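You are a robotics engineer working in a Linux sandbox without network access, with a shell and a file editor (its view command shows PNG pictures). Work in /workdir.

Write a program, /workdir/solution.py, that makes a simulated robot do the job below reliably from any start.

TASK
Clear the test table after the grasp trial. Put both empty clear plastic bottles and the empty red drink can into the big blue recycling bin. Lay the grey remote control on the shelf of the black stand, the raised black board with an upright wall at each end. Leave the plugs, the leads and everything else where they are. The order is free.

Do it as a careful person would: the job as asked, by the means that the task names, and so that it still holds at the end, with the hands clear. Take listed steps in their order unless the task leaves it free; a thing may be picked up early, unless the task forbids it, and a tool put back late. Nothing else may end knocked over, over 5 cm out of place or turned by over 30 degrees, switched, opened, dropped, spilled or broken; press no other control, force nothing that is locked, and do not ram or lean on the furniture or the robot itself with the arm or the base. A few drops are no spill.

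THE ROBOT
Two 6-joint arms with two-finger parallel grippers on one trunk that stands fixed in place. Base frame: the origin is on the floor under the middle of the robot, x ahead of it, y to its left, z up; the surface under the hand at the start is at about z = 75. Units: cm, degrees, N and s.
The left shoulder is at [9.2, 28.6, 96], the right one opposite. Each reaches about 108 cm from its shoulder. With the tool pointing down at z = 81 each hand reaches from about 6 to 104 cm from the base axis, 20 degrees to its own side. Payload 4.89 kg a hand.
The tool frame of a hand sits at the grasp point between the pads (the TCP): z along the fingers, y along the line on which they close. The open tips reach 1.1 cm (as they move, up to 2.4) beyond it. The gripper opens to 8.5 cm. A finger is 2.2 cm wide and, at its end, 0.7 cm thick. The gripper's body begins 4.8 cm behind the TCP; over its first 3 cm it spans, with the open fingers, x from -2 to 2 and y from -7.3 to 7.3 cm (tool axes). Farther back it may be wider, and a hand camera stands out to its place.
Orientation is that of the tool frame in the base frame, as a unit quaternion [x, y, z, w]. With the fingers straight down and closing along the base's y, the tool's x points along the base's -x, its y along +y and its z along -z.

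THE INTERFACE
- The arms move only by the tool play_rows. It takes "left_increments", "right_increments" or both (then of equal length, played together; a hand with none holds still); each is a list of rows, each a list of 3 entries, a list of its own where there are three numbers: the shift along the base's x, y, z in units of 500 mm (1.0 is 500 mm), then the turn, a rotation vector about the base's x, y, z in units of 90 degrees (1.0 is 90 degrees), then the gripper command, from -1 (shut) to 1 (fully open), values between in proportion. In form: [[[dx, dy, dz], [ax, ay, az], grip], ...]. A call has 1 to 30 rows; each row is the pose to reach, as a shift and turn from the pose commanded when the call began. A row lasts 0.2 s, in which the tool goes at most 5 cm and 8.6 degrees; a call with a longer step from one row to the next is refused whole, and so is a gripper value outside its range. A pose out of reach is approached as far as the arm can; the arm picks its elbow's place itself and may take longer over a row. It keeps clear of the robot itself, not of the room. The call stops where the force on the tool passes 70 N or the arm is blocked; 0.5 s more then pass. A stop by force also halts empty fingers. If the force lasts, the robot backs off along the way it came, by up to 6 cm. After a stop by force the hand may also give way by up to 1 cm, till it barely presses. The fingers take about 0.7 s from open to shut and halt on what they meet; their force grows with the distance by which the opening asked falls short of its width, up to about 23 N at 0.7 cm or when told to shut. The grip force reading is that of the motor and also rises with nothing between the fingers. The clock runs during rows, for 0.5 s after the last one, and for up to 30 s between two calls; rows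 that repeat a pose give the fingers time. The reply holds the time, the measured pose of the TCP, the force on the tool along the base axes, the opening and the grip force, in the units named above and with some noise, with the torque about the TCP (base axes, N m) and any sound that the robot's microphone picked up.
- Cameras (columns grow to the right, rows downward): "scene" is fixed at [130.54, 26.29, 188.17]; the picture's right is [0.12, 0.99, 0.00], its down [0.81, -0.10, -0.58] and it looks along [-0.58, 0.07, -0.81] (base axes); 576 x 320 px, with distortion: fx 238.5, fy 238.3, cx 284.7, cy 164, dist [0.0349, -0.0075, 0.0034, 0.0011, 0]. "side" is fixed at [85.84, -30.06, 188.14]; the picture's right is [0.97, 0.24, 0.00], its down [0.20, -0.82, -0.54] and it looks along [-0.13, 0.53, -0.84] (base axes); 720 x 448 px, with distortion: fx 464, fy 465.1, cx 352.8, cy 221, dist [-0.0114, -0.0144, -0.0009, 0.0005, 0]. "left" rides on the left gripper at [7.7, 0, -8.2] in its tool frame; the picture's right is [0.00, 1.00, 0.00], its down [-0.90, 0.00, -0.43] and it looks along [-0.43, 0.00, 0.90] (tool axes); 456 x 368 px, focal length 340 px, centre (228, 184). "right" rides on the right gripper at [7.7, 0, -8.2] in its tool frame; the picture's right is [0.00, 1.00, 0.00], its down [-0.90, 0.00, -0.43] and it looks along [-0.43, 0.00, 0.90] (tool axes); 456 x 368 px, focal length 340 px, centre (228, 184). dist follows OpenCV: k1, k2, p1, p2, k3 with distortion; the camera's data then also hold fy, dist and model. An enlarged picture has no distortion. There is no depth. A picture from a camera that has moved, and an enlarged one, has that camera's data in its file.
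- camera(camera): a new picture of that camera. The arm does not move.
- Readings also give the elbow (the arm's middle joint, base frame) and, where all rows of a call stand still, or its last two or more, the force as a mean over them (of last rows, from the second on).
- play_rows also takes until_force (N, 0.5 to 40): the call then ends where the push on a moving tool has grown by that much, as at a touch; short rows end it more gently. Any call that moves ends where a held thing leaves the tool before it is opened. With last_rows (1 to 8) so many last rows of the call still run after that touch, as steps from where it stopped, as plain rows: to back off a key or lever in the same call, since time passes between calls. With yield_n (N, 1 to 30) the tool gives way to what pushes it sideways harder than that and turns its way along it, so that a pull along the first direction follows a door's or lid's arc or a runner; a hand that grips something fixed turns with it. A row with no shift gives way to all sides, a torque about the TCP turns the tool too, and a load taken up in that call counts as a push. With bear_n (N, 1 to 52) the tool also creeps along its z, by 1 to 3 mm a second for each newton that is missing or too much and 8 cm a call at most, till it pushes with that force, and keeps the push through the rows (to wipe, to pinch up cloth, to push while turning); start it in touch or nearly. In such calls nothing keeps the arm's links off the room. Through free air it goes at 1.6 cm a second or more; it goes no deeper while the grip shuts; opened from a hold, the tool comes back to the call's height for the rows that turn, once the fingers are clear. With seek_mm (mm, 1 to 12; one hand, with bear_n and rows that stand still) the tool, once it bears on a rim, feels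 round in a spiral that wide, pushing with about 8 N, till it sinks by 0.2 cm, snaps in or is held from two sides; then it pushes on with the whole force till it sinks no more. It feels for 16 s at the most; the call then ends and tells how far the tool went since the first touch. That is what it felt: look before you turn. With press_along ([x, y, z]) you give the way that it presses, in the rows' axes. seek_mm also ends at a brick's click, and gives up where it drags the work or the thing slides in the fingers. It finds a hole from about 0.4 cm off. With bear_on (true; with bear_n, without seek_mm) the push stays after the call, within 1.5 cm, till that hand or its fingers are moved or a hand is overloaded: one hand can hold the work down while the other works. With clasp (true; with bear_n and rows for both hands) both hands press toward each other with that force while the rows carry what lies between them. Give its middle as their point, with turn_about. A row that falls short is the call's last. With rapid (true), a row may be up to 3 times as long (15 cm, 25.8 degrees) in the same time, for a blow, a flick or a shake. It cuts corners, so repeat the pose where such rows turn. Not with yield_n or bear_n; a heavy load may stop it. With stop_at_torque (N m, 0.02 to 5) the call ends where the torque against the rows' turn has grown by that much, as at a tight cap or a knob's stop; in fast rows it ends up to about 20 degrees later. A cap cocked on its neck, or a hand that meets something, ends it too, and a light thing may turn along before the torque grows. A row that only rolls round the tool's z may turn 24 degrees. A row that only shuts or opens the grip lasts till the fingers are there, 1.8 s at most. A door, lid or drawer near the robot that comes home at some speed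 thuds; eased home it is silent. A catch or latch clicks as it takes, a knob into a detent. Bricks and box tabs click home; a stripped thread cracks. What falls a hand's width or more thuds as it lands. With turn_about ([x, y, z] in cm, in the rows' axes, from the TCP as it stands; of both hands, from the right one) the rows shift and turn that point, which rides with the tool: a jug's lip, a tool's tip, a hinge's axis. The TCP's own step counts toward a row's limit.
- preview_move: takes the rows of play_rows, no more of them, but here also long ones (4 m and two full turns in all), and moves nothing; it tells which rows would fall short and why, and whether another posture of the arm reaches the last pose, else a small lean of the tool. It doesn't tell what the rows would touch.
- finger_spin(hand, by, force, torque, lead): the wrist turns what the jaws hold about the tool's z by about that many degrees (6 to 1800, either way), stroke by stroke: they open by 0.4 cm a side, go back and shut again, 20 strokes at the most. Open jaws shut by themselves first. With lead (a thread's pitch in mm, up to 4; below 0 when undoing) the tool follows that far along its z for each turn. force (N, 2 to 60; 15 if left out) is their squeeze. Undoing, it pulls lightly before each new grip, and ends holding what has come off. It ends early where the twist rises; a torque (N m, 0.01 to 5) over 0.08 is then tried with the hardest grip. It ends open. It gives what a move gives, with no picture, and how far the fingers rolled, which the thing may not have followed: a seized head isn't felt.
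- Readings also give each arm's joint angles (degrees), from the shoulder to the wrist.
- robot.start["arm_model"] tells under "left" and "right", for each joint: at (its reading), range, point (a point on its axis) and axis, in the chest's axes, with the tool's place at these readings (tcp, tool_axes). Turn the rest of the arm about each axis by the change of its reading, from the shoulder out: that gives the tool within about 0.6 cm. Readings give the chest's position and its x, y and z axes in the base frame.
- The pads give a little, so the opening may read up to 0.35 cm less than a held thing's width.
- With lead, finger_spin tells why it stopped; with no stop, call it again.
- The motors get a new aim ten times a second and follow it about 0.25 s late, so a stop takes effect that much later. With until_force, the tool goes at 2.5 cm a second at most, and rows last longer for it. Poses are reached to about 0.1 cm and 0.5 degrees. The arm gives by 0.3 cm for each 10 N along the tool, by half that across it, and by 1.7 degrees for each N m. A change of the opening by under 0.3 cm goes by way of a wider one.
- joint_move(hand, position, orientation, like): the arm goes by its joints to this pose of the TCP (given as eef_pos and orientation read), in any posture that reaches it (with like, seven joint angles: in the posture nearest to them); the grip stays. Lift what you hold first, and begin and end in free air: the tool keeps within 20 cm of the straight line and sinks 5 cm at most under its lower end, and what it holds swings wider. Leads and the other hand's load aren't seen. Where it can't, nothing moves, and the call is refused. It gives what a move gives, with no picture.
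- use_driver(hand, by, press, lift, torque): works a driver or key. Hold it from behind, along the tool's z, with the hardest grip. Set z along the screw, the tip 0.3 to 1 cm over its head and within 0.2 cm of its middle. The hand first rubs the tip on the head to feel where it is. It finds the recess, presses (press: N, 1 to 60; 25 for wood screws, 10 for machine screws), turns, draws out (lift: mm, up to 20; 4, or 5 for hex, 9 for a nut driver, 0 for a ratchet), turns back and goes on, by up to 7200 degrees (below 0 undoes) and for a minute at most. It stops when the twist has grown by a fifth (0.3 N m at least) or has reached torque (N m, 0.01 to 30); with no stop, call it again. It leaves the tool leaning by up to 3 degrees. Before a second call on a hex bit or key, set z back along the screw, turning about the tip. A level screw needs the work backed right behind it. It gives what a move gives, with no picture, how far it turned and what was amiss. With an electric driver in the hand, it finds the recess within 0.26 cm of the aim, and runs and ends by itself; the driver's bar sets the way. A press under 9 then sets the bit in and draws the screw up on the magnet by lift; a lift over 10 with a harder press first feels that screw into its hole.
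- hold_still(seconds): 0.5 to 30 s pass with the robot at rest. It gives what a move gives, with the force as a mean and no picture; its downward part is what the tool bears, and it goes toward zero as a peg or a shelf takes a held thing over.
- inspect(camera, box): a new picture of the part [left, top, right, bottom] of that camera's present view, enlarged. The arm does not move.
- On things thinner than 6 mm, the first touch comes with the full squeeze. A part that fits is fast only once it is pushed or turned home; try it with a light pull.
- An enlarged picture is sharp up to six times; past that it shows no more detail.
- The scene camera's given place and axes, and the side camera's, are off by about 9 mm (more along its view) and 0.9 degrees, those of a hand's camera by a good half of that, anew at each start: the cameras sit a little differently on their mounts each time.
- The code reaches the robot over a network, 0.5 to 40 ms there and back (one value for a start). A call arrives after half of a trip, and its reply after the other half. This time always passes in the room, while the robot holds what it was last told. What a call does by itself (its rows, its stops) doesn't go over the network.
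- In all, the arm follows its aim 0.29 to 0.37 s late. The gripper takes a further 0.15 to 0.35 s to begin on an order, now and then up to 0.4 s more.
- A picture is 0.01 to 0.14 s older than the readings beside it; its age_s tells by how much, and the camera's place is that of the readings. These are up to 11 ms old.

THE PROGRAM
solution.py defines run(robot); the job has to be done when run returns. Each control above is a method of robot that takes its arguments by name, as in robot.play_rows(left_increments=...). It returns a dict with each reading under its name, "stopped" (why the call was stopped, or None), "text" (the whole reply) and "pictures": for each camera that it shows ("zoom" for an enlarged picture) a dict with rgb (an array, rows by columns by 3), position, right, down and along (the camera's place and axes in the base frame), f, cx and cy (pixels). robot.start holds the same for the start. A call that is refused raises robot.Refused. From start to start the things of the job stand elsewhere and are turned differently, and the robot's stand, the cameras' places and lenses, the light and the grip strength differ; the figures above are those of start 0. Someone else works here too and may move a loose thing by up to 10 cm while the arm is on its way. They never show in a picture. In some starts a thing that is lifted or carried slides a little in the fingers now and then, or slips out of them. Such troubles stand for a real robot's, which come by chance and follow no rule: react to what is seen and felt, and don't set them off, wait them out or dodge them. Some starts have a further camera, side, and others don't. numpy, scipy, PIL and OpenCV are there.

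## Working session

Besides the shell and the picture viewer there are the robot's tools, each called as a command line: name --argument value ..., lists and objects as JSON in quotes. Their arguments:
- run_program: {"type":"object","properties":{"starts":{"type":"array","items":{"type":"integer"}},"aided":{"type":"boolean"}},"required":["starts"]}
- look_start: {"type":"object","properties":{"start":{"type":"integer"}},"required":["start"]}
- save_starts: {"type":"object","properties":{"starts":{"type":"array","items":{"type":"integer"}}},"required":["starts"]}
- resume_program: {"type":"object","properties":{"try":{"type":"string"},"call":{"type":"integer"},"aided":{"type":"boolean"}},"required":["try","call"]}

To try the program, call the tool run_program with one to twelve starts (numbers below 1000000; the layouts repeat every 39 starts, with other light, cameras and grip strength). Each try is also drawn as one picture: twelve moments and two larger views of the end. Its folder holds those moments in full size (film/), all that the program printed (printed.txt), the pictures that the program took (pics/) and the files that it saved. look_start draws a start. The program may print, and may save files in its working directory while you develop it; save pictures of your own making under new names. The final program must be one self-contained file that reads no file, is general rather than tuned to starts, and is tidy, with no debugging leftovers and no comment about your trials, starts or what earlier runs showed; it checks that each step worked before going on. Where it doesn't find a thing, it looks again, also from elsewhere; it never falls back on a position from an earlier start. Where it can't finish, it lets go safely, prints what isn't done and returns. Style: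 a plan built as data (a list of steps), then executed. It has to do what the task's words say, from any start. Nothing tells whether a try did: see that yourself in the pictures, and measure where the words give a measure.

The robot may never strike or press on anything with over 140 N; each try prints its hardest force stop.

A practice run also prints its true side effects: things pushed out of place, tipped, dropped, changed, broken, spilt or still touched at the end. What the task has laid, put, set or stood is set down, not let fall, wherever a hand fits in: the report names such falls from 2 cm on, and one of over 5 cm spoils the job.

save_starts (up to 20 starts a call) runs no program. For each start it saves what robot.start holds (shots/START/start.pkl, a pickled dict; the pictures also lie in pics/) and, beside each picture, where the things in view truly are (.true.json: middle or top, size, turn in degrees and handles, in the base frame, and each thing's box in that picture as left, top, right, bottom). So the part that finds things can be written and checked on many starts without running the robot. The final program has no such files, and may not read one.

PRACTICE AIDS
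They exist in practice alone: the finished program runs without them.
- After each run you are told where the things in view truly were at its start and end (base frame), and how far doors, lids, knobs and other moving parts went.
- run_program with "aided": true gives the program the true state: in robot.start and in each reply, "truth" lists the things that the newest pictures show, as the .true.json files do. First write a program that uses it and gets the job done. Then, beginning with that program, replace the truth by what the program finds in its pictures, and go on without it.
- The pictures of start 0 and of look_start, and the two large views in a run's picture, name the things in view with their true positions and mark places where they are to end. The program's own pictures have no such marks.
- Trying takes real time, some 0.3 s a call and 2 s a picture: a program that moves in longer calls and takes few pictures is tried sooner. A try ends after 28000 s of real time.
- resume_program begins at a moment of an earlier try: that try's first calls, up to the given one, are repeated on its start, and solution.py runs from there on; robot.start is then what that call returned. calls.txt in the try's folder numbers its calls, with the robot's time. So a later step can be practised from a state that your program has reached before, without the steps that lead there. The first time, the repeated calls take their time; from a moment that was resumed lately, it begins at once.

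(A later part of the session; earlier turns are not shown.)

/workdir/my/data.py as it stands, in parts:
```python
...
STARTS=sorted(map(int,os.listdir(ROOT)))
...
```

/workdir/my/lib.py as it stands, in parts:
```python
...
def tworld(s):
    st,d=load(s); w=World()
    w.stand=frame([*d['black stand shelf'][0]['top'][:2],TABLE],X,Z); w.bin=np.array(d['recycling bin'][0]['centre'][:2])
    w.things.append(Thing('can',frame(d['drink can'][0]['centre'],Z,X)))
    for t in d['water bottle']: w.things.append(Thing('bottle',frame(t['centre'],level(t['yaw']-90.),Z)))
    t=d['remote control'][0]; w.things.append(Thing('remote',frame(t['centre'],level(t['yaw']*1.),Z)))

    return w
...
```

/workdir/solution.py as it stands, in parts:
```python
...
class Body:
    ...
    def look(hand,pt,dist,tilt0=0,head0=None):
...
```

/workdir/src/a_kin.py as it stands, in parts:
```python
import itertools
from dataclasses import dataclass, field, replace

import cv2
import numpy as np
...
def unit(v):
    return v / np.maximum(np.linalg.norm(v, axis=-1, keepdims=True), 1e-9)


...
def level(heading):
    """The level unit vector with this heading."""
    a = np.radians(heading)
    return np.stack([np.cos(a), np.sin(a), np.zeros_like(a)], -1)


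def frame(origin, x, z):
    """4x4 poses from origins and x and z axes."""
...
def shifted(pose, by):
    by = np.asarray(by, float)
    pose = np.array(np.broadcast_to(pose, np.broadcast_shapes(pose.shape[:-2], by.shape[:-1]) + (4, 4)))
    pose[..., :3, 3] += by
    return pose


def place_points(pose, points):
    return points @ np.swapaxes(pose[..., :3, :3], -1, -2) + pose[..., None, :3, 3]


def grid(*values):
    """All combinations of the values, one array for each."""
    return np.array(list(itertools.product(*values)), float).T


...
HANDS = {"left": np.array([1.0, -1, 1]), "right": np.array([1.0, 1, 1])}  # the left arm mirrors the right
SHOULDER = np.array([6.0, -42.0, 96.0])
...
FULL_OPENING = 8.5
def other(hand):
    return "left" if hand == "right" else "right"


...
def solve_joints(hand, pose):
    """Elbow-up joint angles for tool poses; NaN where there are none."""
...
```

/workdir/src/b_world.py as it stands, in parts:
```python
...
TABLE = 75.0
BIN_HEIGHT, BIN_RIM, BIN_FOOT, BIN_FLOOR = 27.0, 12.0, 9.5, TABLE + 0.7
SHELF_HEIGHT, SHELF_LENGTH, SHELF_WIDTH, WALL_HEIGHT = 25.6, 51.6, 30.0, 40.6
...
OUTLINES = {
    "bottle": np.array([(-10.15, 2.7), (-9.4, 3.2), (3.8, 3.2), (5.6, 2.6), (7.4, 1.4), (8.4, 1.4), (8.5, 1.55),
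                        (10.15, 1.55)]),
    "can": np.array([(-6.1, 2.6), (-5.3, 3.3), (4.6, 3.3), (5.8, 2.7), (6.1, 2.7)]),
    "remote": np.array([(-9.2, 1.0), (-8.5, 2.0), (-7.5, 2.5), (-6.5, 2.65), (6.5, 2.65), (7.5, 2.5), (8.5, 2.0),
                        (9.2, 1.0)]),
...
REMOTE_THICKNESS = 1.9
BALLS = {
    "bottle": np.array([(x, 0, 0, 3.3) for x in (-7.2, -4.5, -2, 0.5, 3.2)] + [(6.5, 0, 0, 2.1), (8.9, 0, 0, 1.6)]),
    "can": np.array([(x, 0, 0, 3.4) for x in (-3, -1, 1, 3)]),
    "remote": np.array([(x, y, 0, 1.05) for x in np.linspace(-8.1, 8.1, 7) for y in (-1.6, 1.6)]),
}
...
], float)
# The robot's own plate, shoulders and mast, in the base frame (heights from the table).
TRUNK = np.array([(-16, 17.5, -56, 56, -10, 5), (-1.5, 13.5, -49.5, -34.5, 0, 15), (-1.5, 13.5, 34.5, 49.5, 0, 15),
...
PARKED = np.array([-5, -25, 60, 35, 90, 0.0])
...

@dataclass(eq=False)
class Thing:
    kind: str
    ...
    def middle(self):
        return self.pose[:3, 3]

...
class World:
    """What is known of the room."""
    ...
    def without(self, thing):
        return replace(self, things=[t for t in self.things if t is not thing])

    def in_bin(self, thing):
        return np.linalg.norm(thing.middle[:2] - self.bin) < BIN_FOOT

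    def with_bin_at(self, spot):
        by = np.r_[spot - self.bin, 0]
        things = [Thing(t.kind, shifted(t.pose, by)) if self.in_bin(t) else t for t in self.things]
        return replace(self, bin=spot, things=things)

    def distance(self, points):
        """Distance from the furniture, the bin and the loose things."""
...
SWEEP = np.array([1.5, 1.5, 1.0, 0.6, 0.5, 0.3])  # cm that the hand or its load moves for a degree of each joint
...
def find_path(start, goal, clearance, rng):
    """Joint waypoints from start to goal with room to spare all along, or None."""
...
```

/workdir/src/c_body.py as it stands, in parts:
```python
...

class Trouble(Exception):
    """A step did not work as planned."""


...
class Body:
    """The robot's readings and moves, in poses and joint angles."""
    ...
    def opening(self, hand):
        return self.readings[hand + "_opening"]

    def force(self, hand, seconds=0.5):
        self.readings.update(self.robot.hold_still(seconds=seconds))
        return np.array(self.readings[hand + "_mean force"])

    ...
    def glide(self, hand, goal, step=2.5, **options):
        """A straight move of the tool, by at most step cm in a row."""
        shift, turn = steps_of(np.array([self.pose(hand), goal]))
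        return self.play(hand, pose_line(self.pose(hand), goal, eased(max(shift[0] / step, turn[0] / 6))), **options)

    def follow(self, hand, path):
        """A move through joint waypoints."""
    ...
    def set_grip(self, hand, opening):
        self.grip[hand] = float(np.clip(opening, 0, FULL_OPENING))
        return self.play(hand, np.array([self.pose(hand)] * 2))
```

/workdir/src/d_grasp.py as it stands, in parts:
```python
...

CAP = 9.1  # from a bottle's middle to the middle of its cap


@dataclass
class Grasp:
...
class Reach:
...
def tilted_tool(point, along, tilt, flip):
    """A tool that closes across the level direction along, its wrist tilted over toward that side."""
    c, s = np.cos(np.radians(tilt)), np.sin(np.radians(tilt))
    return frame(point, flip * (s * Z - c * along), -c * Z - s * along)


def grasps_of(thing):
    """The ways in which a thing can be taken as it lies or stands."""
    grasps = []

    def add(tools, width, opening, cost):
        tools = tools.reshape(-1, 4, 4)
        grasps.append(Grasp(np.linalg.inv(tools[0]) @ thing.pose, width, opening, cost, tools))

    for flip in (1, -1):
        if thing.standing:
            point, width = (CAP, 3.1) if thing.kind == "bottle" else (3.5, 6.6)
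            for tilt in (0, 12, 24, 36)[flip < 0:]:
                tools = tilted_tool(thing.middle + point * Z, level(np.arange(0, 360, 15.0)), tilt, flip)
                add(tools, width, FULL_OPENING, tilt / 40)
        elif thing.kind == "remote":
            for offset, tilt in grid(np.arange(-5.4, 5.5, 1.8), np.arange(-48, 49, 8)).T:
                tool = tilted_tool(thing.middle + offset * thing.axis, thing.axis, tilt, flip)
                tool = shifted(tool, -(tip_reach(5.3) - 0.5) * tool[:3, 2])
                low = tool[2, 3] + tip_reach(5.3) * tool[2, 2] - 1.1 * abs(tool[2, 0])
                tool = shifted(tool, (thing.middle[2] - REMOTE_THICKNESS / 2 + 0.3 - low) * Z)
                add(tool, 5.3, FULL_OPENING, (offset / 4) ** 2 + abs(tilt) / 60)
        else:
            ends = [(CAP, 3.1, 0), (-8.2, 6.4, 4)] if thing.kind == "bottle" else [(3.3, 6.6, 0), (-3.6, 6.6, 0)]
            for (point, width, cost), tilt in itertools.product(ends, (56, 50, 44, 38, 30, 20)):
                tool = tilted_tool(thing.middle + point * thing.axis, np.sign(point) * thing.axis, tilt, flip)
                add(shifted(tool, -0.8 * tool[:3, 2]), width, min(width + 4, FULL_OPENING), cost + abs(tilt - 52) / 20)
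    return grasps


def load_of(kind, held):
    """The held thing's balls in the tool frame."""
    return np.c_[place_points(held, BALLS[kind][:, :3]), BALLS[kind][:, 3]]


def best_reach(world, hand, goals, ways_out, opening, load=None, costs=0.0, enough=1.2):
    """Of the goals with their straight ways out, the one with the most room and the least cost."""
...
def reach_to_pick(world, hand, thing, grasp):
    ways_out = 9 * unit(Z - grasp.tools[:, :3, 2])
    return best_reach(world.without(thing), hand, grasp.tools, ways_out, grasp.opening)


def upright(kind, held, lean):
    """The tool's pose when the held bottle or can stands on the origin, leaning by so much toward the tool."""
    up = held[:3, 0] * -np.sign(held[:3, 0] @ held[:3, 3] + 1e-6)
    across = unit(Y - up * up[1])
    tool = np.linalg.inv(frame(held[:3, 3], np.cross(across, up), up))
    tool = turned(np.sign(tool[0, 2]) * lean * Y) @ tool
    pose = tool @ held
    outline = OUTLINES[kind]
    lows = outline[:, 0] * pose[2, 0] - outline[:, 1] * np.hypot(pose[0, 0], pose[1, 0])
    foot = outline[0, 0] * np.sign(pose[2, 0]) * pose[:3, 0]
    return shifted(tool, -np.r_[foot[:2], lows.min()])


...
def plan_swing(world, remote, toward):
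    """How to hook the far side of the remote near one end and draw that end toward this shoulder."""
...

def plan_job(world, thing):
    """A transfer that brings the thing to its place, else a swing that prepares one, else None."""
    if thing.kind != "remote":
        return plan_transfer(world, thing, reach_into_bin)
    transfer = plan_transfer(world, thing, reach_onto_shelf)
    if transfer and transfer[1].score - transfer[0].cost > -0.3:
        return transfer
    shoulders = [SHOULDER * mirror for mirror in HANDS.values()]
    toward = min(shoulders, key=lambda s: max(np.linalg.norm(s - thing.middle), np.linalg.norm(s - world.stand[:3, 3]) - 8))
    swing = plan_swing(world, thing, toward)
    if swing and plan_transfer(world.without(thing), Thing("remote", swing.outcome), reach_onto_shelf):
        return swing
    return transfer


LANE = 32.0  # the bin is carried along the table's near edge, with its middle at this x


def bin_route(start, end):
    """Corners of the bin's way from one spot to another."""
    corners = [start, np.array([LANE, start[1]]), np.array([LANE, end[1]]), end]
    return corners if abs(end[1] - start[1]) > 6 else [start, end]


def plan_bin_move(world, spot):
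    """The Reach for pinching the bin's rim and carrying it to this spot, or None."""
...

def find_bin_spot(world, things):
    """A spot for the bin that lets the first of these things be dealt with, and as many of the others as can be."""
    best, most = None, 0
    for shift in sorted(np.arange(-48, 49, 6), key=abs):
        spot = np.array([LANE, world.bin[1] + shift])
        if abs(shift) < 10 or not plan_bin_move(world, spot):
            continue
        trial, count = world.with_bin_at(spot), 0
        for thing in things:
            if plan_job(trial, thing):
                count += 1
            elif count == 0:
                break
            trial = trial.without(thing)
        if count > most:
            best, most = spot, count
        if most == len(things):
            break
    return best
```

```bash
cd /workdir; cp -r src src_v0; python - <<'E'
s=open('src/d_grasp.py').read()
a=s.index('def upright('); b=s.index('@dataclass\nclass Swing')
new='''def resting(kind, held, feet, turn):
    """The poses of a held thing that is set down on these points: the remote flat, the others upright."""
    if kind == "remote":
        return frame(feet + REMOTE_THICKNESS / 2 * Z, level(turn), Z * -np.sign(held[2, 2]))
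    up = Z if kind == "bottle" else Z * -np.sign(held[2, 0])
    return frame(feet + OUTLINES[kind][-1, 0] * Z, up, level(turn))


def reach_into_bin(world, hand, kind, held, width):
    """Where to stand a bottle or the can in the bin: near the wall, which leaves room for the others."""
    ring, bearing, turn = grid((5.0, 4.2), np.arange(0, 360, 15), np.arange(0, 360, 15))
    feet = np.r_[world.bin, BIN_FLOOR + ABOVE] + ring[:, None] * level(bearing)
    costs = 5.0 - ring
    for thing in filter(world.in_bin, world.things):
        costs = costs + np.abs(np.linalg.norm((feet - thing.middle)[:, :2], axis=1) - 8.7) / 2
    goals = resting(kind, held, feet, turn) @ np.linalg.inv(held)
    return best_reach(world, hand, goals, (BIN_HEIGHT + 2) * Z, release_opening(width), load_of(kind, held), costs)


def reach_onto_shelf(world, hand, kind, held, width):
    """Where to lay the remote, all of it well inside the shelf's edges."""
    x, y, turn = grid(np.arange(-20, 13, 2.5), np.arange(-10, 11, 2.5), np.arange(0, 360, 12))
    poses = resting(kind, held, np.c_[x, y, np.full(len(x), SHELF_HEIGHT + ABOVE)], turn)
    corners = np.abs(place_points(poses, BALLS[kind][:, :3])).max(1) + 1.05
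    border = np.minimum(SHELF_LENGTH / 2 - corners[:, 0], SHELF_WIDTH / 2 - corners[:, 1])
    goals = world.stand @ poses[border > 1.2] @ np.linalg.inv(held)
    costs = np.maximum(5 - border[border > 1.2], 0) / 3
    ways_out = 7 * unit(Z - goals[:, :3, 2])
    return best_reach(world, hand, goals, ways_out, release_opening(width), load_of(kind, held), costs)


def reach_onto_table(world, hand, kind, held, width, spot):
    """How to set a thing down on this spot of the table."""
    goals = resting(kind, held, np.r_[spot, TABLE + ABOVE], np.arange(0, 360, 10.0)) @ np.linalg.inv(held)
    ways_out = 9 * unit(0.6 * Z - goals[:, :3, 2])
    return best_reach(world, hand, goals, ways_out, FULL_OPENING, load_of(kind, held))


def release_opening(width):
    return min(width + 2, FULL_OPENING)


DESTINATIONS = {"bottle": reach_into_bin, "can": reach_into_bin, "remote": reach_onto_shelf}


@dataclass
class Transfer:
    """Taking a thing and setting it down."""
    grasp: Grasp
    pick: Reach
    place: Reach
    destination: callable  # finds the place anew when something has changed

    @property
    def score(self):
        return self.pick.score - self.grasp.cost + self.place.score


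def plan_picks(world, thing):
    """The (grasp, reach) pairs with which the thing can be taken, the best first."""
    picks = [(grasp, reach_to_pick(world, hand, thing, grasp)) for grasp in grasps_of(thing) for hand in HANDS]
    return sorted(((g, p) for g, p in picks if p), key=lambda gp: gp[0].cost - gp[1].score)[:40]


def plan_transfer(world, thing, picks, destination):
    best = None
    for grasp, pick in picks:
        if best and pick.score - grasp.cost + 2.0 <= best.score:
            break
        place = destination(world.without(thing), pick.hand, thing.kind, grasp.held, grasp.width)
        if place and (best is None or Transfer(grasp, pick, place, destination).score > best.score):
            best = Transfer(grasp, pick, place, destination)
    return best


def plan_delivery(world, thing):
    return plan_transfer(world, thing, plan_picks(world, thing), DESTINATIONS[thing.kind])


def plan_relay(world, thing, picks):
    """A transfer to a bare spot of the table from which the thing is easy to deliver, or None."""
    spots = place_points(world.stand, np.c_[BARE_SPOTS, np.zeros(len(BARE_SPOTS))])
    rest = world.without(thing)
    spots = spots[rest.distance(spots + 6 * Z) > (13 if thing.kind == "remote" else 9)]
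    ways = np.linalg.norm(spots - thing.middle, axis=1) + 0.5 * np.linalg.norm(spots[:, :2] - world.bin, axis=1)
    for spot in spots[np.argsort(ways)]:
        relay = plan_transfer(world, thing, picks[:12], partial(reach_onto_table, spot=spot[:2]))
        if relay and relay.score > min(GOOD, picks[0][1].score - picks[0][0].cost + 1):
            onward = plan_delivery(rest, Thing(thing.kind, shifted(relay.place.goal @ relay.grasp.held, -ABOVE * Z)))
            if onward and onward.score > GOOD:
                return relay
    return None


'''
s=s[:a]+new+s[b:]
a=s.index('def plan_job('); b=s.index('LANE = ')
s=s[:a]+'''def plan_job(world, thing):
    """A Transfer that delivers the thing, else a Transfer or Swing that prepares that, else None."""
    picks = plan_picks(world, thing)
    direct = plan_transfer(world, thing, picks, DESTINATIONS[thing.kind])
    if direct and direct.score > GOOD:
        return direct
    if thing.kind == "remote":
        shoulders = [SHOULDER * mirror for mirror in HANDS.values()]
        toward = min(shoulders, key=lambda s: np.linalg.norm(s - thing.middle))
        swing = plan_swing(world, thing, toward)
        onward = swing and plan_delivery(world.without(thing), Thing("remote", swing.outcome))
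        if onward and (not direct or onward.score > direct.score + 1.5):
            return swing
        if direct:
            return direct
    return picks and plan_relay(world, thing, picks) or direct


'''+s[b:]
a=s.index('def find_bin_spot(')
s=s[:a]+'''def plan_bin_return(world, home):
    """The spot at or just before the bin's own place to which it can be brought back, and the Reach for that."""
    for spot in home - np.outer((0, 1, 2), (1, 0)):
        reach = plan_bin_move(world, spot)
        if reach:
            return spot, reach
    return None


def find_bin_spot(world, thing, home):
    """A spot for the bin that frees the way for this thing and from which it can be brought back, or None."""
    for shift in (26, -26, 34, -34, 18, -18, 44, -44):
        spot = np.array([LANE, world.bin[1] - shift * np.sign(world.bin[1])])
        trial = world.with_bin_at(spot)
        if plan_bin_move(world, spot) and plan_bin_return(trial, home) and plan_job(trial, thing):
            return spot
    return None
'''
s=s.replace('''CAP = 9.1  # from a bottle's middle to the middle of its cap
''','''CAP = 9.1    # from a bottle's middle to the middle of its cap
ABOVE = 1.5  # places are planned this much too high; the rest of the way is felt
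GOOD = 2.0   # the score of a transfer with room to spare
''')
s=s.replace('''            ends = [(CAP, 3.1, 0), (-8.2, 6.4, 4)] if thing.kind == "bottle" else [(3.3, 6.6, 0), (-3.6, 6.6, 0)]
            for (point, width, cost), tilt in itertools.product(ends, (56, 50, 44, 38, 30, 20)):
                tool = tilted_tool(thing.middle + point * thing.axis, np.sign(point) * thing.axis, tilt, flip)
                add(shifted(tool, -0.8 * tool[:3, 2]), width, min(width + 4, FULL_OPENING), cost + abs(tilt - 52) / 20)
''','''            holds = [(CAP, 3.1, 0), (1.5, 6.4, 1)] if thing.kind == "bottle" else [(2, 6.6, 0), (-2, 6.6, 0)]
            for (point, width, cost), tilt in itertools.product(holds, (56, 50, 44, 38, 28, 15, 0)):
                tool = tilted_tool(thing.middle + point * thing.axis, np.sign(point) * thing.axis, tilt, flip)
                add(shifted(tool, -0.8 * tool[:3, 2]), width, min(width + 4, FULL_OPENING), cost + tilt / 100)
''')
open('src/d_grasp.py','w').write(s)
s=open('src/a_kin.py').read()
s=s.replace('from dataclasses import dataclass, field, replace\n','from dataclasses import dataclass, field, replace\nfrom functools import partial\n')
open('src/a_kin.py','w').write(s)
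s=open('src/b_world.py').read()
s=s.replace('''# The robot's own plate''','''# Parts of the table without leads, measured in the same way.
BARE_SPOTS = np.array([*itertools.product((-62,), range(-64, 33, 8)), *itertools.product((-53, -44), range(-8, 25, 8))], float)
# The robot's own plate''')
open('src/b_world.py','w').write(s)
E
cat > my/t3.py <<'E'
from lib import *
import time,sys
def desc(p):
    if not p: return '   --   '
    if isinstance(p,Swing): return f'swing {p.reach.hand[0]} t{np.degrees(np.arccos(-p.reach.goal[2,2])):.0f} {p.reach.score:.1f}'
    g,a,b=p.grasp,p.pick,p.place; tilt=np.degrees(np.arccos(-a.goal[2,2])); off=(np.linalg.inv(g.held))[0,3]
    return ('RELAY%s '%p.destination.keywords['spot'].round() if isinstance(p.destination,partial) else '')+f'{a.hand[0]} t{tilt:2.0f} o{off:.0f} {a.score:.1f} {b.score:.1f}'
for s in ([int(a) for a in sys.argv[1:]] or STARTS):
    w=tworld(s); out=[]; t=time.time(); todo=list(w.things); home=w.bin
    while todo and len(out)<12:
        th=todo[0]; p=plan_job(w,th)
        if not p:
            spot=find_bin_spot(w,th,home)
            if spot is not None:
                out.append(f'BIN {plan_bin_move(w,spot).hand[0]} {w.bin[1]:.0f}>{spot[1]:.0f}'); w=w.with_bin_at(spot); continue
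        out.append(desc(p))
        if isinstance(p,Swing): th.pose=p.outcome; continue
        if p:
            th.pose=shifted(p.place.goal@p.grasp.held,-ABOVE*Z)
            if isinstance(p.destination,partial): continue
        else: w=w.without(th)
        todo.pop(0)
    if w.bin is not home: out.append('back '+str(bool(plan_bin_return(w,home))))
    print(s,' | '.join(out),round(time.time()-t),flush=True)
E
cd my; export OMP_NUM_THREADS=1 OPENBLAS_NUM_THREADS=1; (timeout 560 python t3.py 0 1 3 4 5 6 7 8 9 10 11 12 13 14 15 16 17 18 > o1.txt 2>&1 &) ; sleep 1; timeout 560 python t3.py 19 20 21 22 23 24 25 26 27 28 29 30 31 32 33 34 36 37 38 > o2.txt 2>&1; sleep 15; cat o1.txt o2.txt
```

```text
0 l t24 o3 2.1 2.2 | RELAY[35.  7.] l t 0 o9 2.4 2.3 | l t 0 o9 2.4 2.3 | l t44 o10 2.2 1.5 | BIN l 29>3 | swing l t33 -5.1 | l t24 o1 2.3 2.4 | back True 12
1 l t24 o4 2.4 2.2 | r t38 o10 0.6 2.1 | r t44 o10 2.2 1.3 | swing r t40 -3.6 | r t32 o3 2.2 2.1 9
3 l t24 o3 2.4 2.1 | r t38 o10 0.6 1.9 | r t44 o10 2.2 2.1 | swing r t25 -3.4 | r t24 o-1 2.3 1.9 9
4 r t24 o4 2.2 2.1 | RELAY[ 35. -25.] r t 0 o9 2.3 2.3 | l t 0 o9 2.3 2.3 | r t44 o10 2.2 2.0 | swing r t25 -3.4 | r t32 o-3 2.2 2.1 14
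5 l t24 o3 2.4 2.2 | r t38 o10 0.6 2.1 | r t44 o10 2.2 2.2 | swing r t33 -3.5 | r t24 o-1 2.3 1.9 10
6 BIN l 28>2 | l t24 o3 2.2 2.1 | l t38 o10 0.6 1.8 | l t44 o10 2.2 1.8 | swing l t33 -4.8 | l t16 o-0 2.4 2.4 | back True 11
7 RELAY[35. 55.] l t36 o3 2.2 2.3 | l t24 o3 2.1 2.1 | RELAY[35.  7.] l t 0 o9 2.4 2.3 | l t 0 o9 2.4 2.3 | l t44 o10 2.2 1.5 | BIN l 28>2 | swing l t40 -6.0 | l t24 o-1 1.6 2.4 | back True 11
8 l t24 o4 2.3 2.2 | r t38 o10 0.6 1.9 | r t44 o10 2.2 2.1 | r t40 o3 1.0 2.3 7
9 BIN l 28>2 | l t24 o3 2.2 2.1 | RELAY[ 35. -19.] l t 0 o9 2.4 2.3 | r t 0 o9 2.4 2.1 | r t38 o10 2.3 1.9 | RELAY[53. 37.] r t32 o-3 2.3 2.2 | l t 0 o0 2.2 2.4 | back True 16
10 r t24 o4 2.4 2.2 | r t38 o10 0.6 2.2 | r t44 o10 2.2 2.0 | r t24 o1 2.3 2.4 6
11 l t24 o3 2.4 2.1 | RELAY[ 35. -38.] r t 0 o9 2.3 2.3 | r t 0 o9 2.4 2.1 | r t44 o10 2.2 2.1 | swing r t40 -5.4 | r t32 o4 0.3 2.3 10
12 l t24 o3 2.4 2.2 | r t38 o10 0.6 2.1 | r t38 o10 2.2 2.1 | swing r t40 -3.5 | r t24 o1 2.3 2.4 8
13 l t24 o3 2.4 2.2 | r t38 o10 0.6 2.1 | r t44 o10 2.2 2.2 | swing r t25 -3.4 | r t32 o3 2.2 2.1 10
14 l t24 o4 2.2 2.2 | r t38 o10 0.6 1.9 | r t44 o10 2.2 2.1 | swing r t25 -3.4 | r t24 o-1 2.3 1.9 14
15 r t24 o3 2.4 2.1 | RELAY[ 35. -49.] r t 0 o2 2.3 2.3 | r t12 o9 2.3 2.3 | RELAY[53.  7.] r t15 o9 1.9 2.2 | r t 0 o9 2.4 2.0 | BIN r -25>1 | swing r t33 -3.5 | r t24 o-1 2.3 1.9 | back True 15
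16 BIN l 30>4 | l t24 o3 2.3 2.1 | RELAY[35. 31.] l t 0 o9 2.4 2.3 | r t 0 o9 2.4 2.1 | r t38 o10 2.3 1.9 | swing l t33 -5.5 | l t24 o2 2.3 2.4 | back True 12
17 l t24 o3 2.1 2.1 | RELAY[53. 47.] l t15 o9 2.4 2.2 | l t 0 o9 2.4 2.3 | l t44 o10 2.2 2.0 | swing l t46 -4.9 | l t24 o2 2.3 2.4 11
18 l t24 o3 2.3 2.2 | r t38 o10 0.6 2.1 | r t38 o10 2.2 2.1 | r t24 o-1 2.4 1.9 6
19 l t24 o3 2.2 2.2 | r t38 o10 0.6 2.1 | r t44 o10 2.2 1.3 | swing r t25 -3.4 | r t24 o-1 2.3 1.9 14
20 l t24 o3 2.3 2.2 | r t38 o10 0.6 2.1 | r t38 o10 2.2 2.1 | r t24 o-1 2.4 1.9 7
21 r t24 o4 2.4 2.1 | RELAY[ 35. -71.] r t15 o2 2.4 2.2 | r t24 o9 2.3 2.3 | RELAY[ 53. -23.] r t 0 o9 1.8 2.3 | r t 0 o9 2.4 2.0 | BIN r -49>-75 | swing r t25 -3.4 | r t 8 o0 2.3 2.4 | back True 14
22 l t24 o3 2.3 2.2 | r t38 o10 0.6 2.1 | r t44 o10 2.2 2.3 | r t24 o-1 2.3 2.4 8
23 l t24 o3 2.4 2.2 | r t38 o10 0.6 2.1 | r t38 o10 2.2 2.1 | r t32 o-3 2.2 2.1 6
24 l t24 o4 2.4 2.1 | r t38 o10 0.6 1.9 | r t44 o10 2.2 2.1 | swing r t25 -3.4 | r t24 o1 2.3 1.9 9
25 l t24 o3 2.4 2.1 | r t38 o10 0.6 1.9 | r t44 o10 2.2 2.1 | swing r t25 -3.4 | r t24 o1 2.3 1.9 11
26 l t24 o4 2.4 2.2 | r t38 o10 0.6 2.1 | r t38 o10 2.2 2.1 | swing r t25 -3.4 | r t32 o3 2.2 2.1 10
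27 r t24 o3 2.4 2.2 | RELAY[ 35. -81.] r t15 o2 2.2 2.3 | r t 0 o9 2.4 2.3 | RELAY[ 53. -33.] r t 0 o9 2.2 2.3 | r t 0 o9 2.4 2.0 | swing r t40 -4.1 | r t24 o2 2.3 2.4 8
28 l t24 o4 2.4 2.1 | r t38 o10 0.6 2.1 | r t38 o10 2.2 2.0 | r t48 o1 1.6 1.5 7
29 l t24 o4 2.4 2.2 | r t38 o10 0.6 2.0 | r t44 o10 2.2 2.1 | swing r t40 -3.6 | r t24 o1 2.3 1.9 9
30 r t24 o3 2.4 2.2 | RELAY[ 35. -81.] r t15 o2 2.4 2.3 | r t 0 o9 2.4 2.3 | RELAY[ 53. -33.] r t 0 o9 2.2 2.3 | r t 0 o9 2.4 2.0 | BIN r -58>-84 | r t24 o2 2.3 2.4 | back True 11
31 l t24 o4 2.4 2.2 | RELAY[ 35. -33.] r t 0 o9 2.3 2.3 | l t 0 o9 2.4 2.3 | r t38 o10 2.2 2.1 | r t48 o-1 1.7 2.1 9
32 l t24 o3 2.4 2.1 | r t38 o10 0.6 2.1 | r t44 o10 2.2 1.1 | r t24 o-1 2.3 1.9 8
33 RELAY[53. 37.] r t24 o3 2.4 2.4 | l t24 o3 2.1 2.1 | l t38 o10 0.6 2.2 | l t44 o10 2.1 2.1 | swing l t46 -4.1 | l t24 o1 1.0 2.4 12
34 l t24 o3 2.4 2.1 | r t38 o10 0.6 2.1 | r t38 o10 2.2 2.1 | r t40 o1 1.7 2.1 8
36 l t24 o3 2.1 2.2 | RELAY[35. 23.] l t 0 o9 2.4 2.3 | l t 0 o9 2.4 2.3 | l t44 o10 2.2 2.1 | swing l t33 -3.8 | l t24 o1 2.4 2.4 11
37 l t24 o3 2.4 2.1 | RELAY[ 35. -33.] r t 0 o9 2.3 2.3 | l t 0 o9 2.4 2.3 | r t44 o10 2.2 2.1 | swing r t25 -3.4 | r t40 o3 2.0 2.3 13
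38 r t24 o3 2.4 2.2 | RELAY[ 35. -33.] r t 0 o9 2.3 2.3 | l t 0 o9 2.4 2.0 | r t38 o10 2.2 2.1 | swing r t25 -3.4 | r t32 o-3 2.2 2.1 10
```

```bash
cd /workdir; cat > src/f_work.py <<'E'


# ---------------------------------------------------------------- the work

class Moved(Trouble):
    """The thing is not where the plan had it."""


class Worker:
    """Looks, plans and acts, and checks what came of it."""

    def __init__(self, robot):
        self.body, self.world = Body(robot), World()
        self.eyes = Eyes(robot, self.body)
        self.rng = np.random.default_rng(0)
        self.bin_home = None

    # -- getting about

    def clearance(self, hand, joints, load=None, world=None):
        self.world.joints.update({name: self.body.joints(name) for name in HANDS})
        return (world or self.world).clearance(hand, joints, self.body.opening(hand), load)

    def travel(self, hand, joints, load=None):
        if np.abs(joints - self.body.joints(hand)).max() < 1:
            return
        path = find_path(self.body.joints(hand), joints, partial(self.clearance, hand, load=load), self.rng)
        if not path:
            raise Trouble("there is no free way")
        stopped = self.body.follow(hand, path)
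        if stopped:
            raise Trouble(f"the arm was stopped: {stopped}")

    def park(self, hand):
        if np.abs(PARKED - self.body.joints(hand)).max() > 3:
            self.travel(hand, PARKED)

    def at_rest(self):
        """The room as it is when the idle arm has been parked."""
        return replace(self.world, joints=dict.fromkeys(HANDS, PARKED))

    def go_to(self, hand, pose, load=None):
        self.park(other(hand))
        self.travel(hand, solve_joints(hand, pose), load)

    def look_at(self, point, distance, tilt=0, hands=HANDS, avoid=()):
        """A picture of the point by a hand's camera, or None where no hand gets a view of it."""
        view = plan_view(self.at_rest(), {hand: self.body.joints(hand) for hand in hands}, point, distance, tilt, avoid)
        if not view:
            return None
        hand, pose = view
        self.body.set_grip(hand, FULL_OPENING)
        self.go_to(hand, pose)
        return self.eyes.shoot(hand)

    # -- handling

    def approach(self, reach, thing, opening):
        """Goes to the hover pose, looks once more and returns the goal, corrected by that look."""
        self.body.set_grip(reach.hand, opening)
        self.go_to(reach.hand, reach.hover)
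        seen = self.eyes.locate([self.eyes.shoot(reach.hand)], thing)
        if not seen or apart(seen, thing) > 1.5:
            raise Moved(f"the {thing.kind} is not where it was")
        return seen.pose @ np.linalg.inv(thing.pose) @ reach.goal

    def take(self, thing, grasp, reach):
        hand = reach.hand
        goal = self.approach(reach, thing, grasp.opening)
        if self.body.glide(hand, goal, step=0.5, until_force=5):
            self.body.glide(hand, reach.hover)
            raise Trouble("the hand met something on its way in")
        self.body.set_grip(hand, 0)
        print('closed', self.body.opening(hand), grasp.width, self.body.readings[hand + '_finger_force'])
        if abs(self.body.opening(hand) - grasp.width) > 0.9:
            self.body.set_grip(hand, grasp.opening)
            self.body.glide(hand, reach.hover)
            raise Trouble(f"the fingers missed the {thing.kind}")
        self.world = self.world.without(thing)
        self.body.glide(hand, shifted(goal, 1.5 * Z), step=0.6)
        self.body.glide(hand, reach.hover, step=1.5)
        self.check_hold(hand, grasp)

    def check_hold(self, hand, grasp):
        if self.body.opening(hand) < grasp.width - 1.2:
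            raise Trouble("the thing slipped out of the fingers")

    def set_down(self, kind, grasp, reach):
        hand = reach.hand
        self.go_to(hand, reach.hover, load_of(kind, grasp.held))
        self.check_hold(hand, grasp)
        self.eyes.shoot(hand, 'carried')
        self.eyes.shoot('scene', 'carried')
        stop = self.body.glide(hand, reach.goal, step=0.5, until_force=4)
        print('down', stop)
        if not stop:
            stop = self.body.glide(hand, shifted(reach.goal, -(ABOVE + 1.5) * Z), step=0.15, until_force=3)
        print('touch', stop, self.body.pose(hand)[2, 3] - reach.goal[2, 3] + ABOVE, self.body.readings[hand + '_ft_force'])
        self.eyes.shoot(hand, 'down')
        thing = Thing(kind, self.body.pose(hand) @ grasp.held)
        self.body.set_grip(hand, release_opening(grasp.width))
        self.body.glide(hand, shifted(self.body.pose(hand), 4 * unit((reach.hover - reach.goal)[:3, 3])), step=1)
        self.body.glide(hand, reach.hover, step=2)
        self.world.things.append(thing)
        self.eyes.shoot(hand, 'left')
        return thing

    def swing(self, remote, swing):
        hand = swing.reach.hand
        goal = self.approach(swing.reach, remote, 0)
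        if not self.body.glide(hand, goal, step=0.5, until_force=4):
            stop = self.body.glide(hand, shifted(goal, swing.stroke), step=0.5, until_force=10)
            print('swing', stop, self.body.readings[hand + '_ft_force'])
        self.body.glide(hand, shifted(self.body.pose(hand), -0.08 * swing.stroke), step=1)
        self.body.glide(hand, shifted(self.body.pose(hand), 6 * Z))
        remote.pose = swing.outcome

    def move_bin(self, spot, reach):
        hand = reach.hand
        self.body.set_grip(hand, 5)
        self.go_to(hand, reach.hover)
        self.eyes.shoot(hand, 'rim')
        if self.body.glide(hand, reach.goal, step=0.5, until_force=4):
            raise Trouble("the hand met the bin")
        f0 = self.body.force(hand)
        self.body.set_grip(hand, 0)
        print('rim', self.body.opening(hand), self.body.force(hand) - f0)
        self.body.glide(hand, shifted(reach.goal, 0.6 * Z), step=0.3)
        print('lifted', self.body.opening(hand), self.body.force(hand) - f0, self.body.readings[hand + '_ft_torque'])
        self.eyes.shoot('scene', 'bin lifted')
        for corner in bin_route(self.world.bin, spot)[1:]:
            stop = self.body.glide(hand, shifted(reach.goal, np.r_[corner - self.world.bin, 0.6]), step=0.5, until_force=12)
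            print('carry', stop, self.body.readings[hand + '_ft_force'], self.body.readings[hand + '_ft_torque'])
            self.eyes.shoot('scene', 'bin carried')
        self.body.glide(hand, shifted(self.body.pose(hand), -0.6 * Z), step=0.3)
        self.body.set_grip(hand, 5)
        self.body.glide(hand, shifted(self.body.pose(hand), 7 * Z))
        self.world = self.world.with_bin_at(spot)
        self.eyes.shoot('scene', 'bin moved')


def apart(a, b):
    """How far the ends of two poses of a thing lie from each other."""
    ends = np.array([(-8.0, 0, 0), (8, 0, 0)])
    return np.linalg.norm(place_points(a.pose, ends) - place_points(b.pose, ends), axis=1).max()
E
cat >> src/d_grasp.py <<'E'


CAMERA = frame((7.7, 0, -8.2), Y, unit(np.array([-0.4304, 0, 0.9027])))  # in the tool frame: x right, z along its view


def plan_view(world, postures, point, distance, tilt, avoid=()):
    """The hand and the tool pose that show the point from about this distance and tilt, not along a line to avoid."""
    far, lean, heading, roll = grid((1, 1.3, 1.7), range(0, 61, 12), range(0, 360, 24), range(0, 360, 30))
    along = np.sin(np.radians(lean))[:, None] * level(heading) - np.cos(np.radians(lean))[:, None] * Z
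    eyes = point - (distance * far)[:, None] * along
    sights = eyes[:, None] + np.linspace(0.1, 0.9, 16)[:, None] * (point - eyes)[:, None]
    others = replace(world, things=[t for t in world.things if np.linalg.norm(t.middle - point) > 4])
    hidden = (others.distance(sights) < 1.2).any(1)
    costs = np.abs(lean - tilt) + 60 * (far - 1) + 200 * hidden + sum(60 * (along @ line > 0.93) for line in avoid)
    tools = frame(eyes, unit(np.cross(along, level(roll))), along) @ np.linalg.inv(CAMERA)
    best, least = None, np.inf
    for hand, posture in postures.items():
        joints = solve_joints(hand, tools)
        total = costs + 0.1 * np.linalg.norm((joints - posture) * SWEEP, axis=1) - 10 * (np.abs(posture - PARKED).max() > 3)
        total += np.maximum(25 - joints[:, 2], 0)
        order = np.argsort(total)[:np.isfinite(total).sum()]
        for some in np.array_split(order, len(order) // 150 + 1):
            free = some[world.clearance(hand, joints[some]) > 2]
            if len(free):
                if total[free[0]] < least:
                    best, least = (hand, tools[free[0]]), total[free[0]]
                break
    return best
E
cat > src/z_aided.py <<'E'


import pickle, time
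def things_of(truth):
    out=[]
    for t in truth:
        if t['name']=='drink can': k='can'
        elif t['name']=='water bottle': k='bottle'
        elif t['name']=='remote control': k='remote'
        else: continue
        tilt=t.get('tilt',0)
        if k=='can': pose=frame(t['centre'],Z,X) if t['centre'][2]>80 else frame(t['centre'],level(t['yaw']*1.),Z)
        elif k=='bottle': pose=frame(t['centre'],Z,X) if t['centre'][2]>83 else frame(t['centre'],level(t['yaw']-90.),Z)
        else: pose=frame(t['centre'],level(t['yaw']*1.),Z)
        out.append(Thing(k,pose))
    return out
LOG=[]
class Eyes:
    def __init__(s,robot,body): s.robot,s.body=robot,body
    def shoot(s,cam,note=''):
        r=s.robot.camera(camera=cam)
        LOG.append(dict(cam=cam,note=note,reply=r,readings={k:v for k,v in s.body.readings.items() if k not in('pictures','truth')}))
        if note: print('   pic',len(LOG),cam,note,[{k:v for k,v in t.items() if k in('name','centre','yaw','tilt')} for t in r['truth'] if t['name'] in('water bottle','drink can','remote control','recycling bin')])
        return r
    def locate(s,views,thing):
        c=[t for v in views for t in things_of(v['truth']) if t.kind==thing.kind]
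        if not c: return None
        t=min(c,key=lambda t:np.linalg.norm(t.middle-thing.middle))
        if t.standing and thing.standing: return Thing(t.kind,shifted(thing.pose,t.middle-thing.middle))
        return t
def run(robot):
    k=Worker(robot); w=k.world
    for t in robot.start['truth']:
        if t['name']=='black stand shelf': w.stand=frame([t['top'][0],t['top'][1],TABLE],X,Z)
        elif t['name']=='recycling bin': w.bin=np.array(t['centre'][:2])
    w.things=things_of(robot.start['truth'])
    home=w.bin
    try:
        for h in HANDS: k.park(h)
        for h in HANDS: k.eyes.shoot(h)
        for pt in [(85,-42,0),(45,-30,0),(45,10,0),(97,0,25)]:
            p=np.array([pt[0],pt[1]+w.stand[1,3],TABLE+pt[2]])
            v=k.look_at(p,55)
            for t in things_of(v['truth']):
                if not any(u.kind==t.kind and np.linalg.norm(u.middle-t.middle)<12 for u in k.world.things): k.world.things.append(t)
        for kind in ('can','bottle','bottle','remote'):
            for attempt in range(8):
                try:
                    th=min([t for t in k.world.things if t.kind==kind and not k.world.in_bin(t)],key=lambda t:t.middle[0])
                    v=k.look_at(th.middle,30,36 if th.standing else 0)
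                    seen=k.eyes.locate([v],th)
                    if seen: th.pose=seen.pose
                    t0=time.time(); p=plan_job(k.at_rest(),th); print(kind,attempt,type(p).__name__,th.middle,round(time.time()-t0,1),k.body.readings['time_s'])
                    if not p:
                        spot=find_bin_spot(k.at_rest(),th,home); k.move_bin(spot,plan_bin_move(k.at_rest(),spot)); continue
                    if isinstance(p,Swing): k.swing(th,p); continue
                    k.take(th,p.grasp,p.pick)
                    k.eyes.shoot(p.pick.hand,'lifted')
                    k.set_down(kind,p.grasp,p.place)
                    if not isinstance(p.destination,partial): break
                except Moved as e: print('MOVED',e)
        if k.world.bin is not home: k.move_bin(*plan_bin_return(k.at_rest(),home))
        k.look_at(np.r_[k.world.bin,90],40)
        for h in HANDS: k.park(h)
    except Trouble as e:
        print('TROUBLE',e,k.body.readings['text']); k.eyes.shoot('scene','trouble')
    finally:
        pickle.dump(LOG,open('log.pkl','wb'))
E
cat src/a_kin.py src/b_world.py src/c_body.py src/d_grasp.py src/f_work.py src/z_aided.py > solution.py; python -m pyflakes solution.py 2>/dev/null | head; python -c "import solution"
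```

```text
(no output)
```

run_program --starts '[1]' --aided true

```text
start 1: the program ran to its end; ended at 57 s after 28 calls; force stops 0; side effects: can broken; picture: runs/005_start1/film.png
truly, at the start (base frame, cm): water bottle middle [69.4, -34.9, 78.1], turned -121.0 degrees; recycling bin middle [31.2, 0.8, 88.5], turned 160.0 degrees; water bottle middle [83.1, -19.7, 78.1], turned -21.0 degrees; drink can middle [61.3, 21.8, 81.1], turned 5.0 degrees; remote control middle [106.9, -31.2, 75.9], turned -103.0 degrees; black stand shelf top [96.8, 14.8, 100.6], turned -90.0 degrees
truly, at the end (base frame, cm): water bottle middle [69.4, -34.9, 78.1], turned -121.0 degrees; recycling bin middle [31.2, 0.8, 88.5], turned 160.0 degrees; water bottle middle [83.1, -19.7, 78.1], turned -21.0 degrees; drink can middle [61.3, 21.8, 81.1], turned 6.0 degrees; remote control middle [106.9, -31.2, 75.9], turned -103.0 degrees; black stand shelf top [96.8, 14.8, 100.6], turned -90.0 degrees; wooden peg middle [56.7, 51.2, 78.5], turned -90.0 degrees; letter block middle [65.5, 55.5, 76.7], turned -78.0 degrees; switch lead middle [69.0, -10.4, 75.4]; wooden peg middle [56.0, 57.2, 78.5], turned -90.0 degrees; peg board middle [49.5, 57.0, 76.4], turned -88.0 degrees; letter block middle [72.0, 56.5, 76.7], turned -110.0 degrees; serial cable middle [72.3, -13.6, 76.7]; gripper cable middle [68.8, -16.5, 75.8]; wooden peg middle [49.3, 63.0, 79.3], turned -90.0 degrees
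can 0 Transfer [61.3 21.8 81.1] 1.7 32.4
closed 5.3 6.6 26.9
TROUBLE the fingers missed the can time_s: 56.9
left_eef_pos: [59.42, 21.83, 93.18]
left_orientation: [0.0, 0.979, 0.002, 0.205]
left_ft_force: [-0.8, 0.3, -0.2]
left_ft_torque: [-0.03, -0.02, 0.01]
left_opening: 8.53
left_finger_force: 0.1
left_joint angles: [8.7, 11.0, 0.0, 121.4, 155.8, 93.7, 8.0]
left_elbow: [13.9, 40.01, 137.95]
right_eef_pos: [21.58, -29.81, 142.54]
right_orientation: [0.042, 0.999, 0.0, 0.001]
right_ft_force: [-0.5, 1.2, 0.4]
right_ft_torque: [-0.01, 0.01, -0.01]
right_opening: 8.49
right_finger_force: 0.0
right_joint angles: [-4.5, -24.9, 0.0, 59.8, 34.9, 90.0, 0.3]
right_elbow: [-11.76, -39.7, 134.69]
left joints allow a turn about the tool's z of: [180.0, -160.0]
chest position: [0.0, -0.0, 95.99]
chest axes: [[1.0, 0.0, 0.0], [0.0, 1.0, 0.0], [0.0, 0.0, 1.0]]
   pic 9 scene trouble [{'name': 'water bottle', 'centre': [69.4, -34.9, 78.1], 'yaw': -121.0, 'tilt': 90}, {'name': 'recycling bin', 'centre': [31.2, 0.8, 88.5], 'yaw': 160.0, 'tilt': 0}, {'name': 'water bottle', 'centre': [83.1, -19.7, 78.1], 'yaw': -21.0, 'tilt': 90}, {'name': 'drink can', 'centre': [61.3, 21.8, 81.1], 'yaw': 6.0, 'tilt': 0}, {'name': 'remote control', 'centre': [106.9, -31.2, 75.9], 'yaw': -103.0, 'tilt': 0}]
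```

```bash
cd /workdir; cat runs/005_start1/calls.txt | cut -c1-200; cp src/z_aided.py my/z_aided_keep.py; cat > my/z_grip.py <<'E'

def run(robot):
    b=Body(robot); h='left'
    for o in [7.4,7.0,6.65,6.55,6.5,6.45,6.4,6.35,6.3,6.25,6.2,6.1,6.0,5.9]:
        b.set_grip(h,o); r=b.readings
        print(o,r[h+'_opening'],r[h+'_finger_force'],r['time_s'],[l for l in r['text'].split('\n') if 'sound' in l.lower()],end=' | ')
        b.force(h); r=b.readings
        print(r[h+'_opening'],r[h+'_finger_force'])
E
cat src/a_kin.py src/b_world.py src/c_body.py my/z_grip.py > solution.py
```

```text
1 3.2 s play_rows
2 5.9 s play_rows
3 5.9 s camera
4 5.9 s camera
5 7.1 s play_rows
6 12.4 s play_rows
7 12.5 s camera
8 13.7 s play_rows
9 18.4 s play_rows
10 18.4 s camera
11 19.6 s play_rows
12 23.4 s play_rows
13 23.4 s camera
14 24.6 s play_rows
15 27.3 s play_rows
16 27.3 s camera
17 28.5 s play_rows
18 32.4 s play_rows
19 32.4 s camera
20 35.2 s play_rows
21 40.9 s play_rows
22 45.6 s play_rows
23 45.6 s camera
24 50.4 s play_rows
25 52.9 s play_rows
26 55.0 s play_rows
27 56.9 s play_rows
28 57.0 s camera
```

View /workdir/runs/005_start1/film.png

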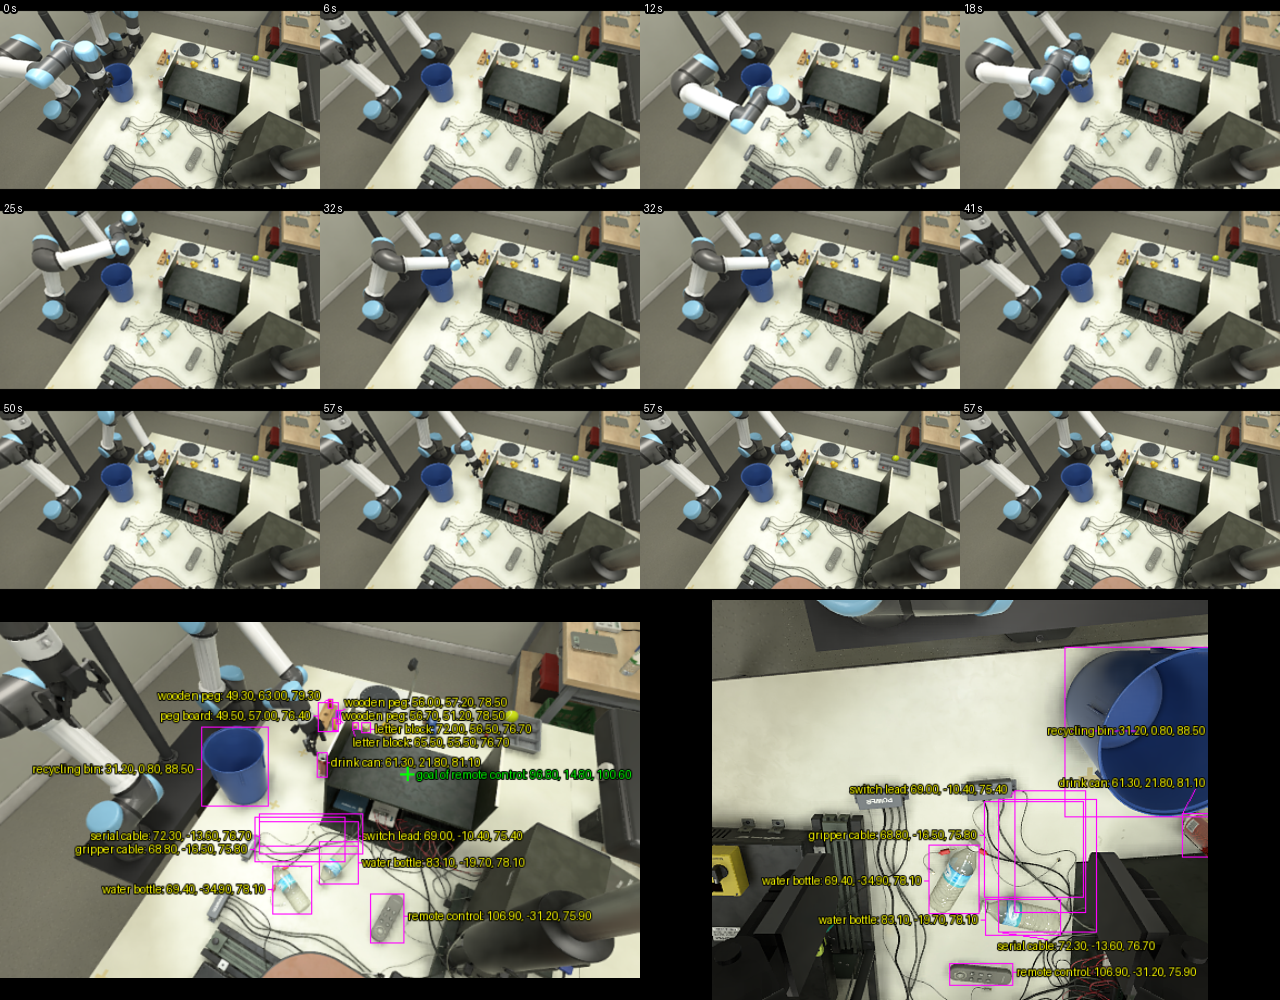

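resume_program --try "005_start1" --call 24 --aided true

```text
start 1: the program ran to its end; ended at 85 s after 28 calls; force stops 0; side effects: can is still touched; picture: runs/006_start1/film.png
truly, at the start (base frame, cm): water bottle middle [69.4, -34.9, 78.1], turned -121.0 degrees; recycling bin middle [31.2, 0.8, 88.5], turned 160.0 degrees; water bottle middle [83.1, -19.7, 78.1], turned -21.0 degrees; drink can middle [61.3, 21.8, 81.1], turned 5.0 degrees; remote control middle [106.9, -31.2, 75.9], turned -103.0 degrees; black stand shelf top [96.8, 14.8, 100.6], turned -90.0 degrees
truly, at the end (base frame, cm): water bottle middle [69.4, -34.9, 78.1], turned -121.0 degrees; recycling bin middle [31.2, 0.8, 88.5], turned 160.0 degrees; water bottle middle [83.1, -19.7, 78.1], turned -21.0 degrees; drink can middle [61.3, 21.8, 81.1], turned 5.0 degrees; remote control middle [106.9, -31.2, 75.9], turned -103.0 degrees; black stand shelf top [96.8, 14.8, 100.6], turned -90.0 degrees; letter block middle [69.0, 50.0, 76.7], turned -55.0 degrees; wooden peg middle [56.7, 51.2, 78.5], turned -90.0 degrees; switch lead middle [69.0, -10.4, 75.4]; letter block middle [65.5, 55.5, 76.7], turned -78.0 degrees; wooden peg middle [56.0, 57.2, 78.5], turned -90.0 degrees; letter block middle [72.0, 56.5, 76.7], turned -110.0 degrees; peg board middle [49.5, 57.0, 76.4], turned -88.0 degrees; serial cable middle [72.3, -13.6, 76.7]; gripper cable middle [68.8, -16.5, 75.8]; hook-up wire middle [98.1, 0.0, 82.0]
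7.4 7.4 0.1 51.8 [] | 7.4 0.2
7.0 7.02 0.2 54.6 [] | 7.02 0.0
6.65 6.63 0.0 57.4 [] | 6.63 0.0
6.55 6.63 0.0 59.5 [] | 6.63 0.1
6.5 6.57 2.0 62.5 [] | 6.57 1.7
6.45 6.57 2.1 64.6 [] | 6.57 0.7
6.4 6.5 2.8 67.1 [] | 6.5 2.8
6.35 6.5 5.6 69.6 [] | 6.5 5.2
6.3 6.5 5.2 71.8 [] | 6.5 5.3
6.25 6.49 9.1 73.9 [] | 6.49 8.9
6.2 6.49 8.4 76.0 [] | 6.49 9.1
6.1 6.43 13.2 78.8 [] | 6.43 12.7
6.0 6.41 15.7 81.6 [] | 6.41 15.7
5.9 6.31 16.7 84.3 [] | 6.31 16.4
```

```bash
cd /workdir; python - <<'E'
s=open('src/c_body.py').read()
s+='''
    def squeeze(self, hand, width, force):
        """Closes on a thing of about this width with about this force. Tells whether something is held."""
        asked = width - force / GRIP_STIFFNESS
        while asked > max(width - 1.3, 0):
            self.set_grip(hand, asked)
            missing = force - self.readings[hand + "_finger_force"]
            print('   squeeze', round(asked, 2), self.opening(hand), self.readings[hand + "_finger_force"])
            if missing < 0.25 * force:
                return self.opening(hand) < width + 0.6
            asked -= max(missing / GRIP_STIFFNESS, 0.08)
        return False

    def holds(self, hand):
        return self.readings[hand + "_finger_force"] > 2
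'''
s=s.replace('''class Trouble(Exception):''','''GRIP_STIFFNESS = 28.0  # N for each cm by which the asked opening falls short of a thing's width


class Trouble(Exception):''')
open('src/c_body.py','w').write(s)
s=open('src/f_work.py').read()
s=s.replace('''        self.body.set_grip(hand, 0)
        print('closed', self.body.opening(hand), grasp.width, self.body.readings[hand + '_finger_force'])
        if abs(self.body.opening(hand) - grasp.width) > 0.9:
''','''        if not self.body.squeeze(hand, grasp.width, SQUEEZE[thing.kind]):
''')
s=s.replace('''        if self.body.opening(hand) < grasp.width - 1.2:
''','''        print('   hold', self.body.opening(hand), self.body.readings[hand + '_finger_force'])
        if not self.body.holds(hand):
''')
s=s.replace('''class Moved(''','''SQUEEZE = {"bottle": 9, "can": 9, "remote": 15}  # N; empty bottles and cans are easily crushed


class Moved(''')
open('src/f_work.py','w').write(s)
E
cat > mk.sh <<'E'
#!/bin/bash
cd /workdir; cat src/[a-y]_*.py $1 > solution.py; python -c "import solution"
E
chmod +x mk.sh; ./mk.sh src/z_aided.py
```

```text
(no output)
```

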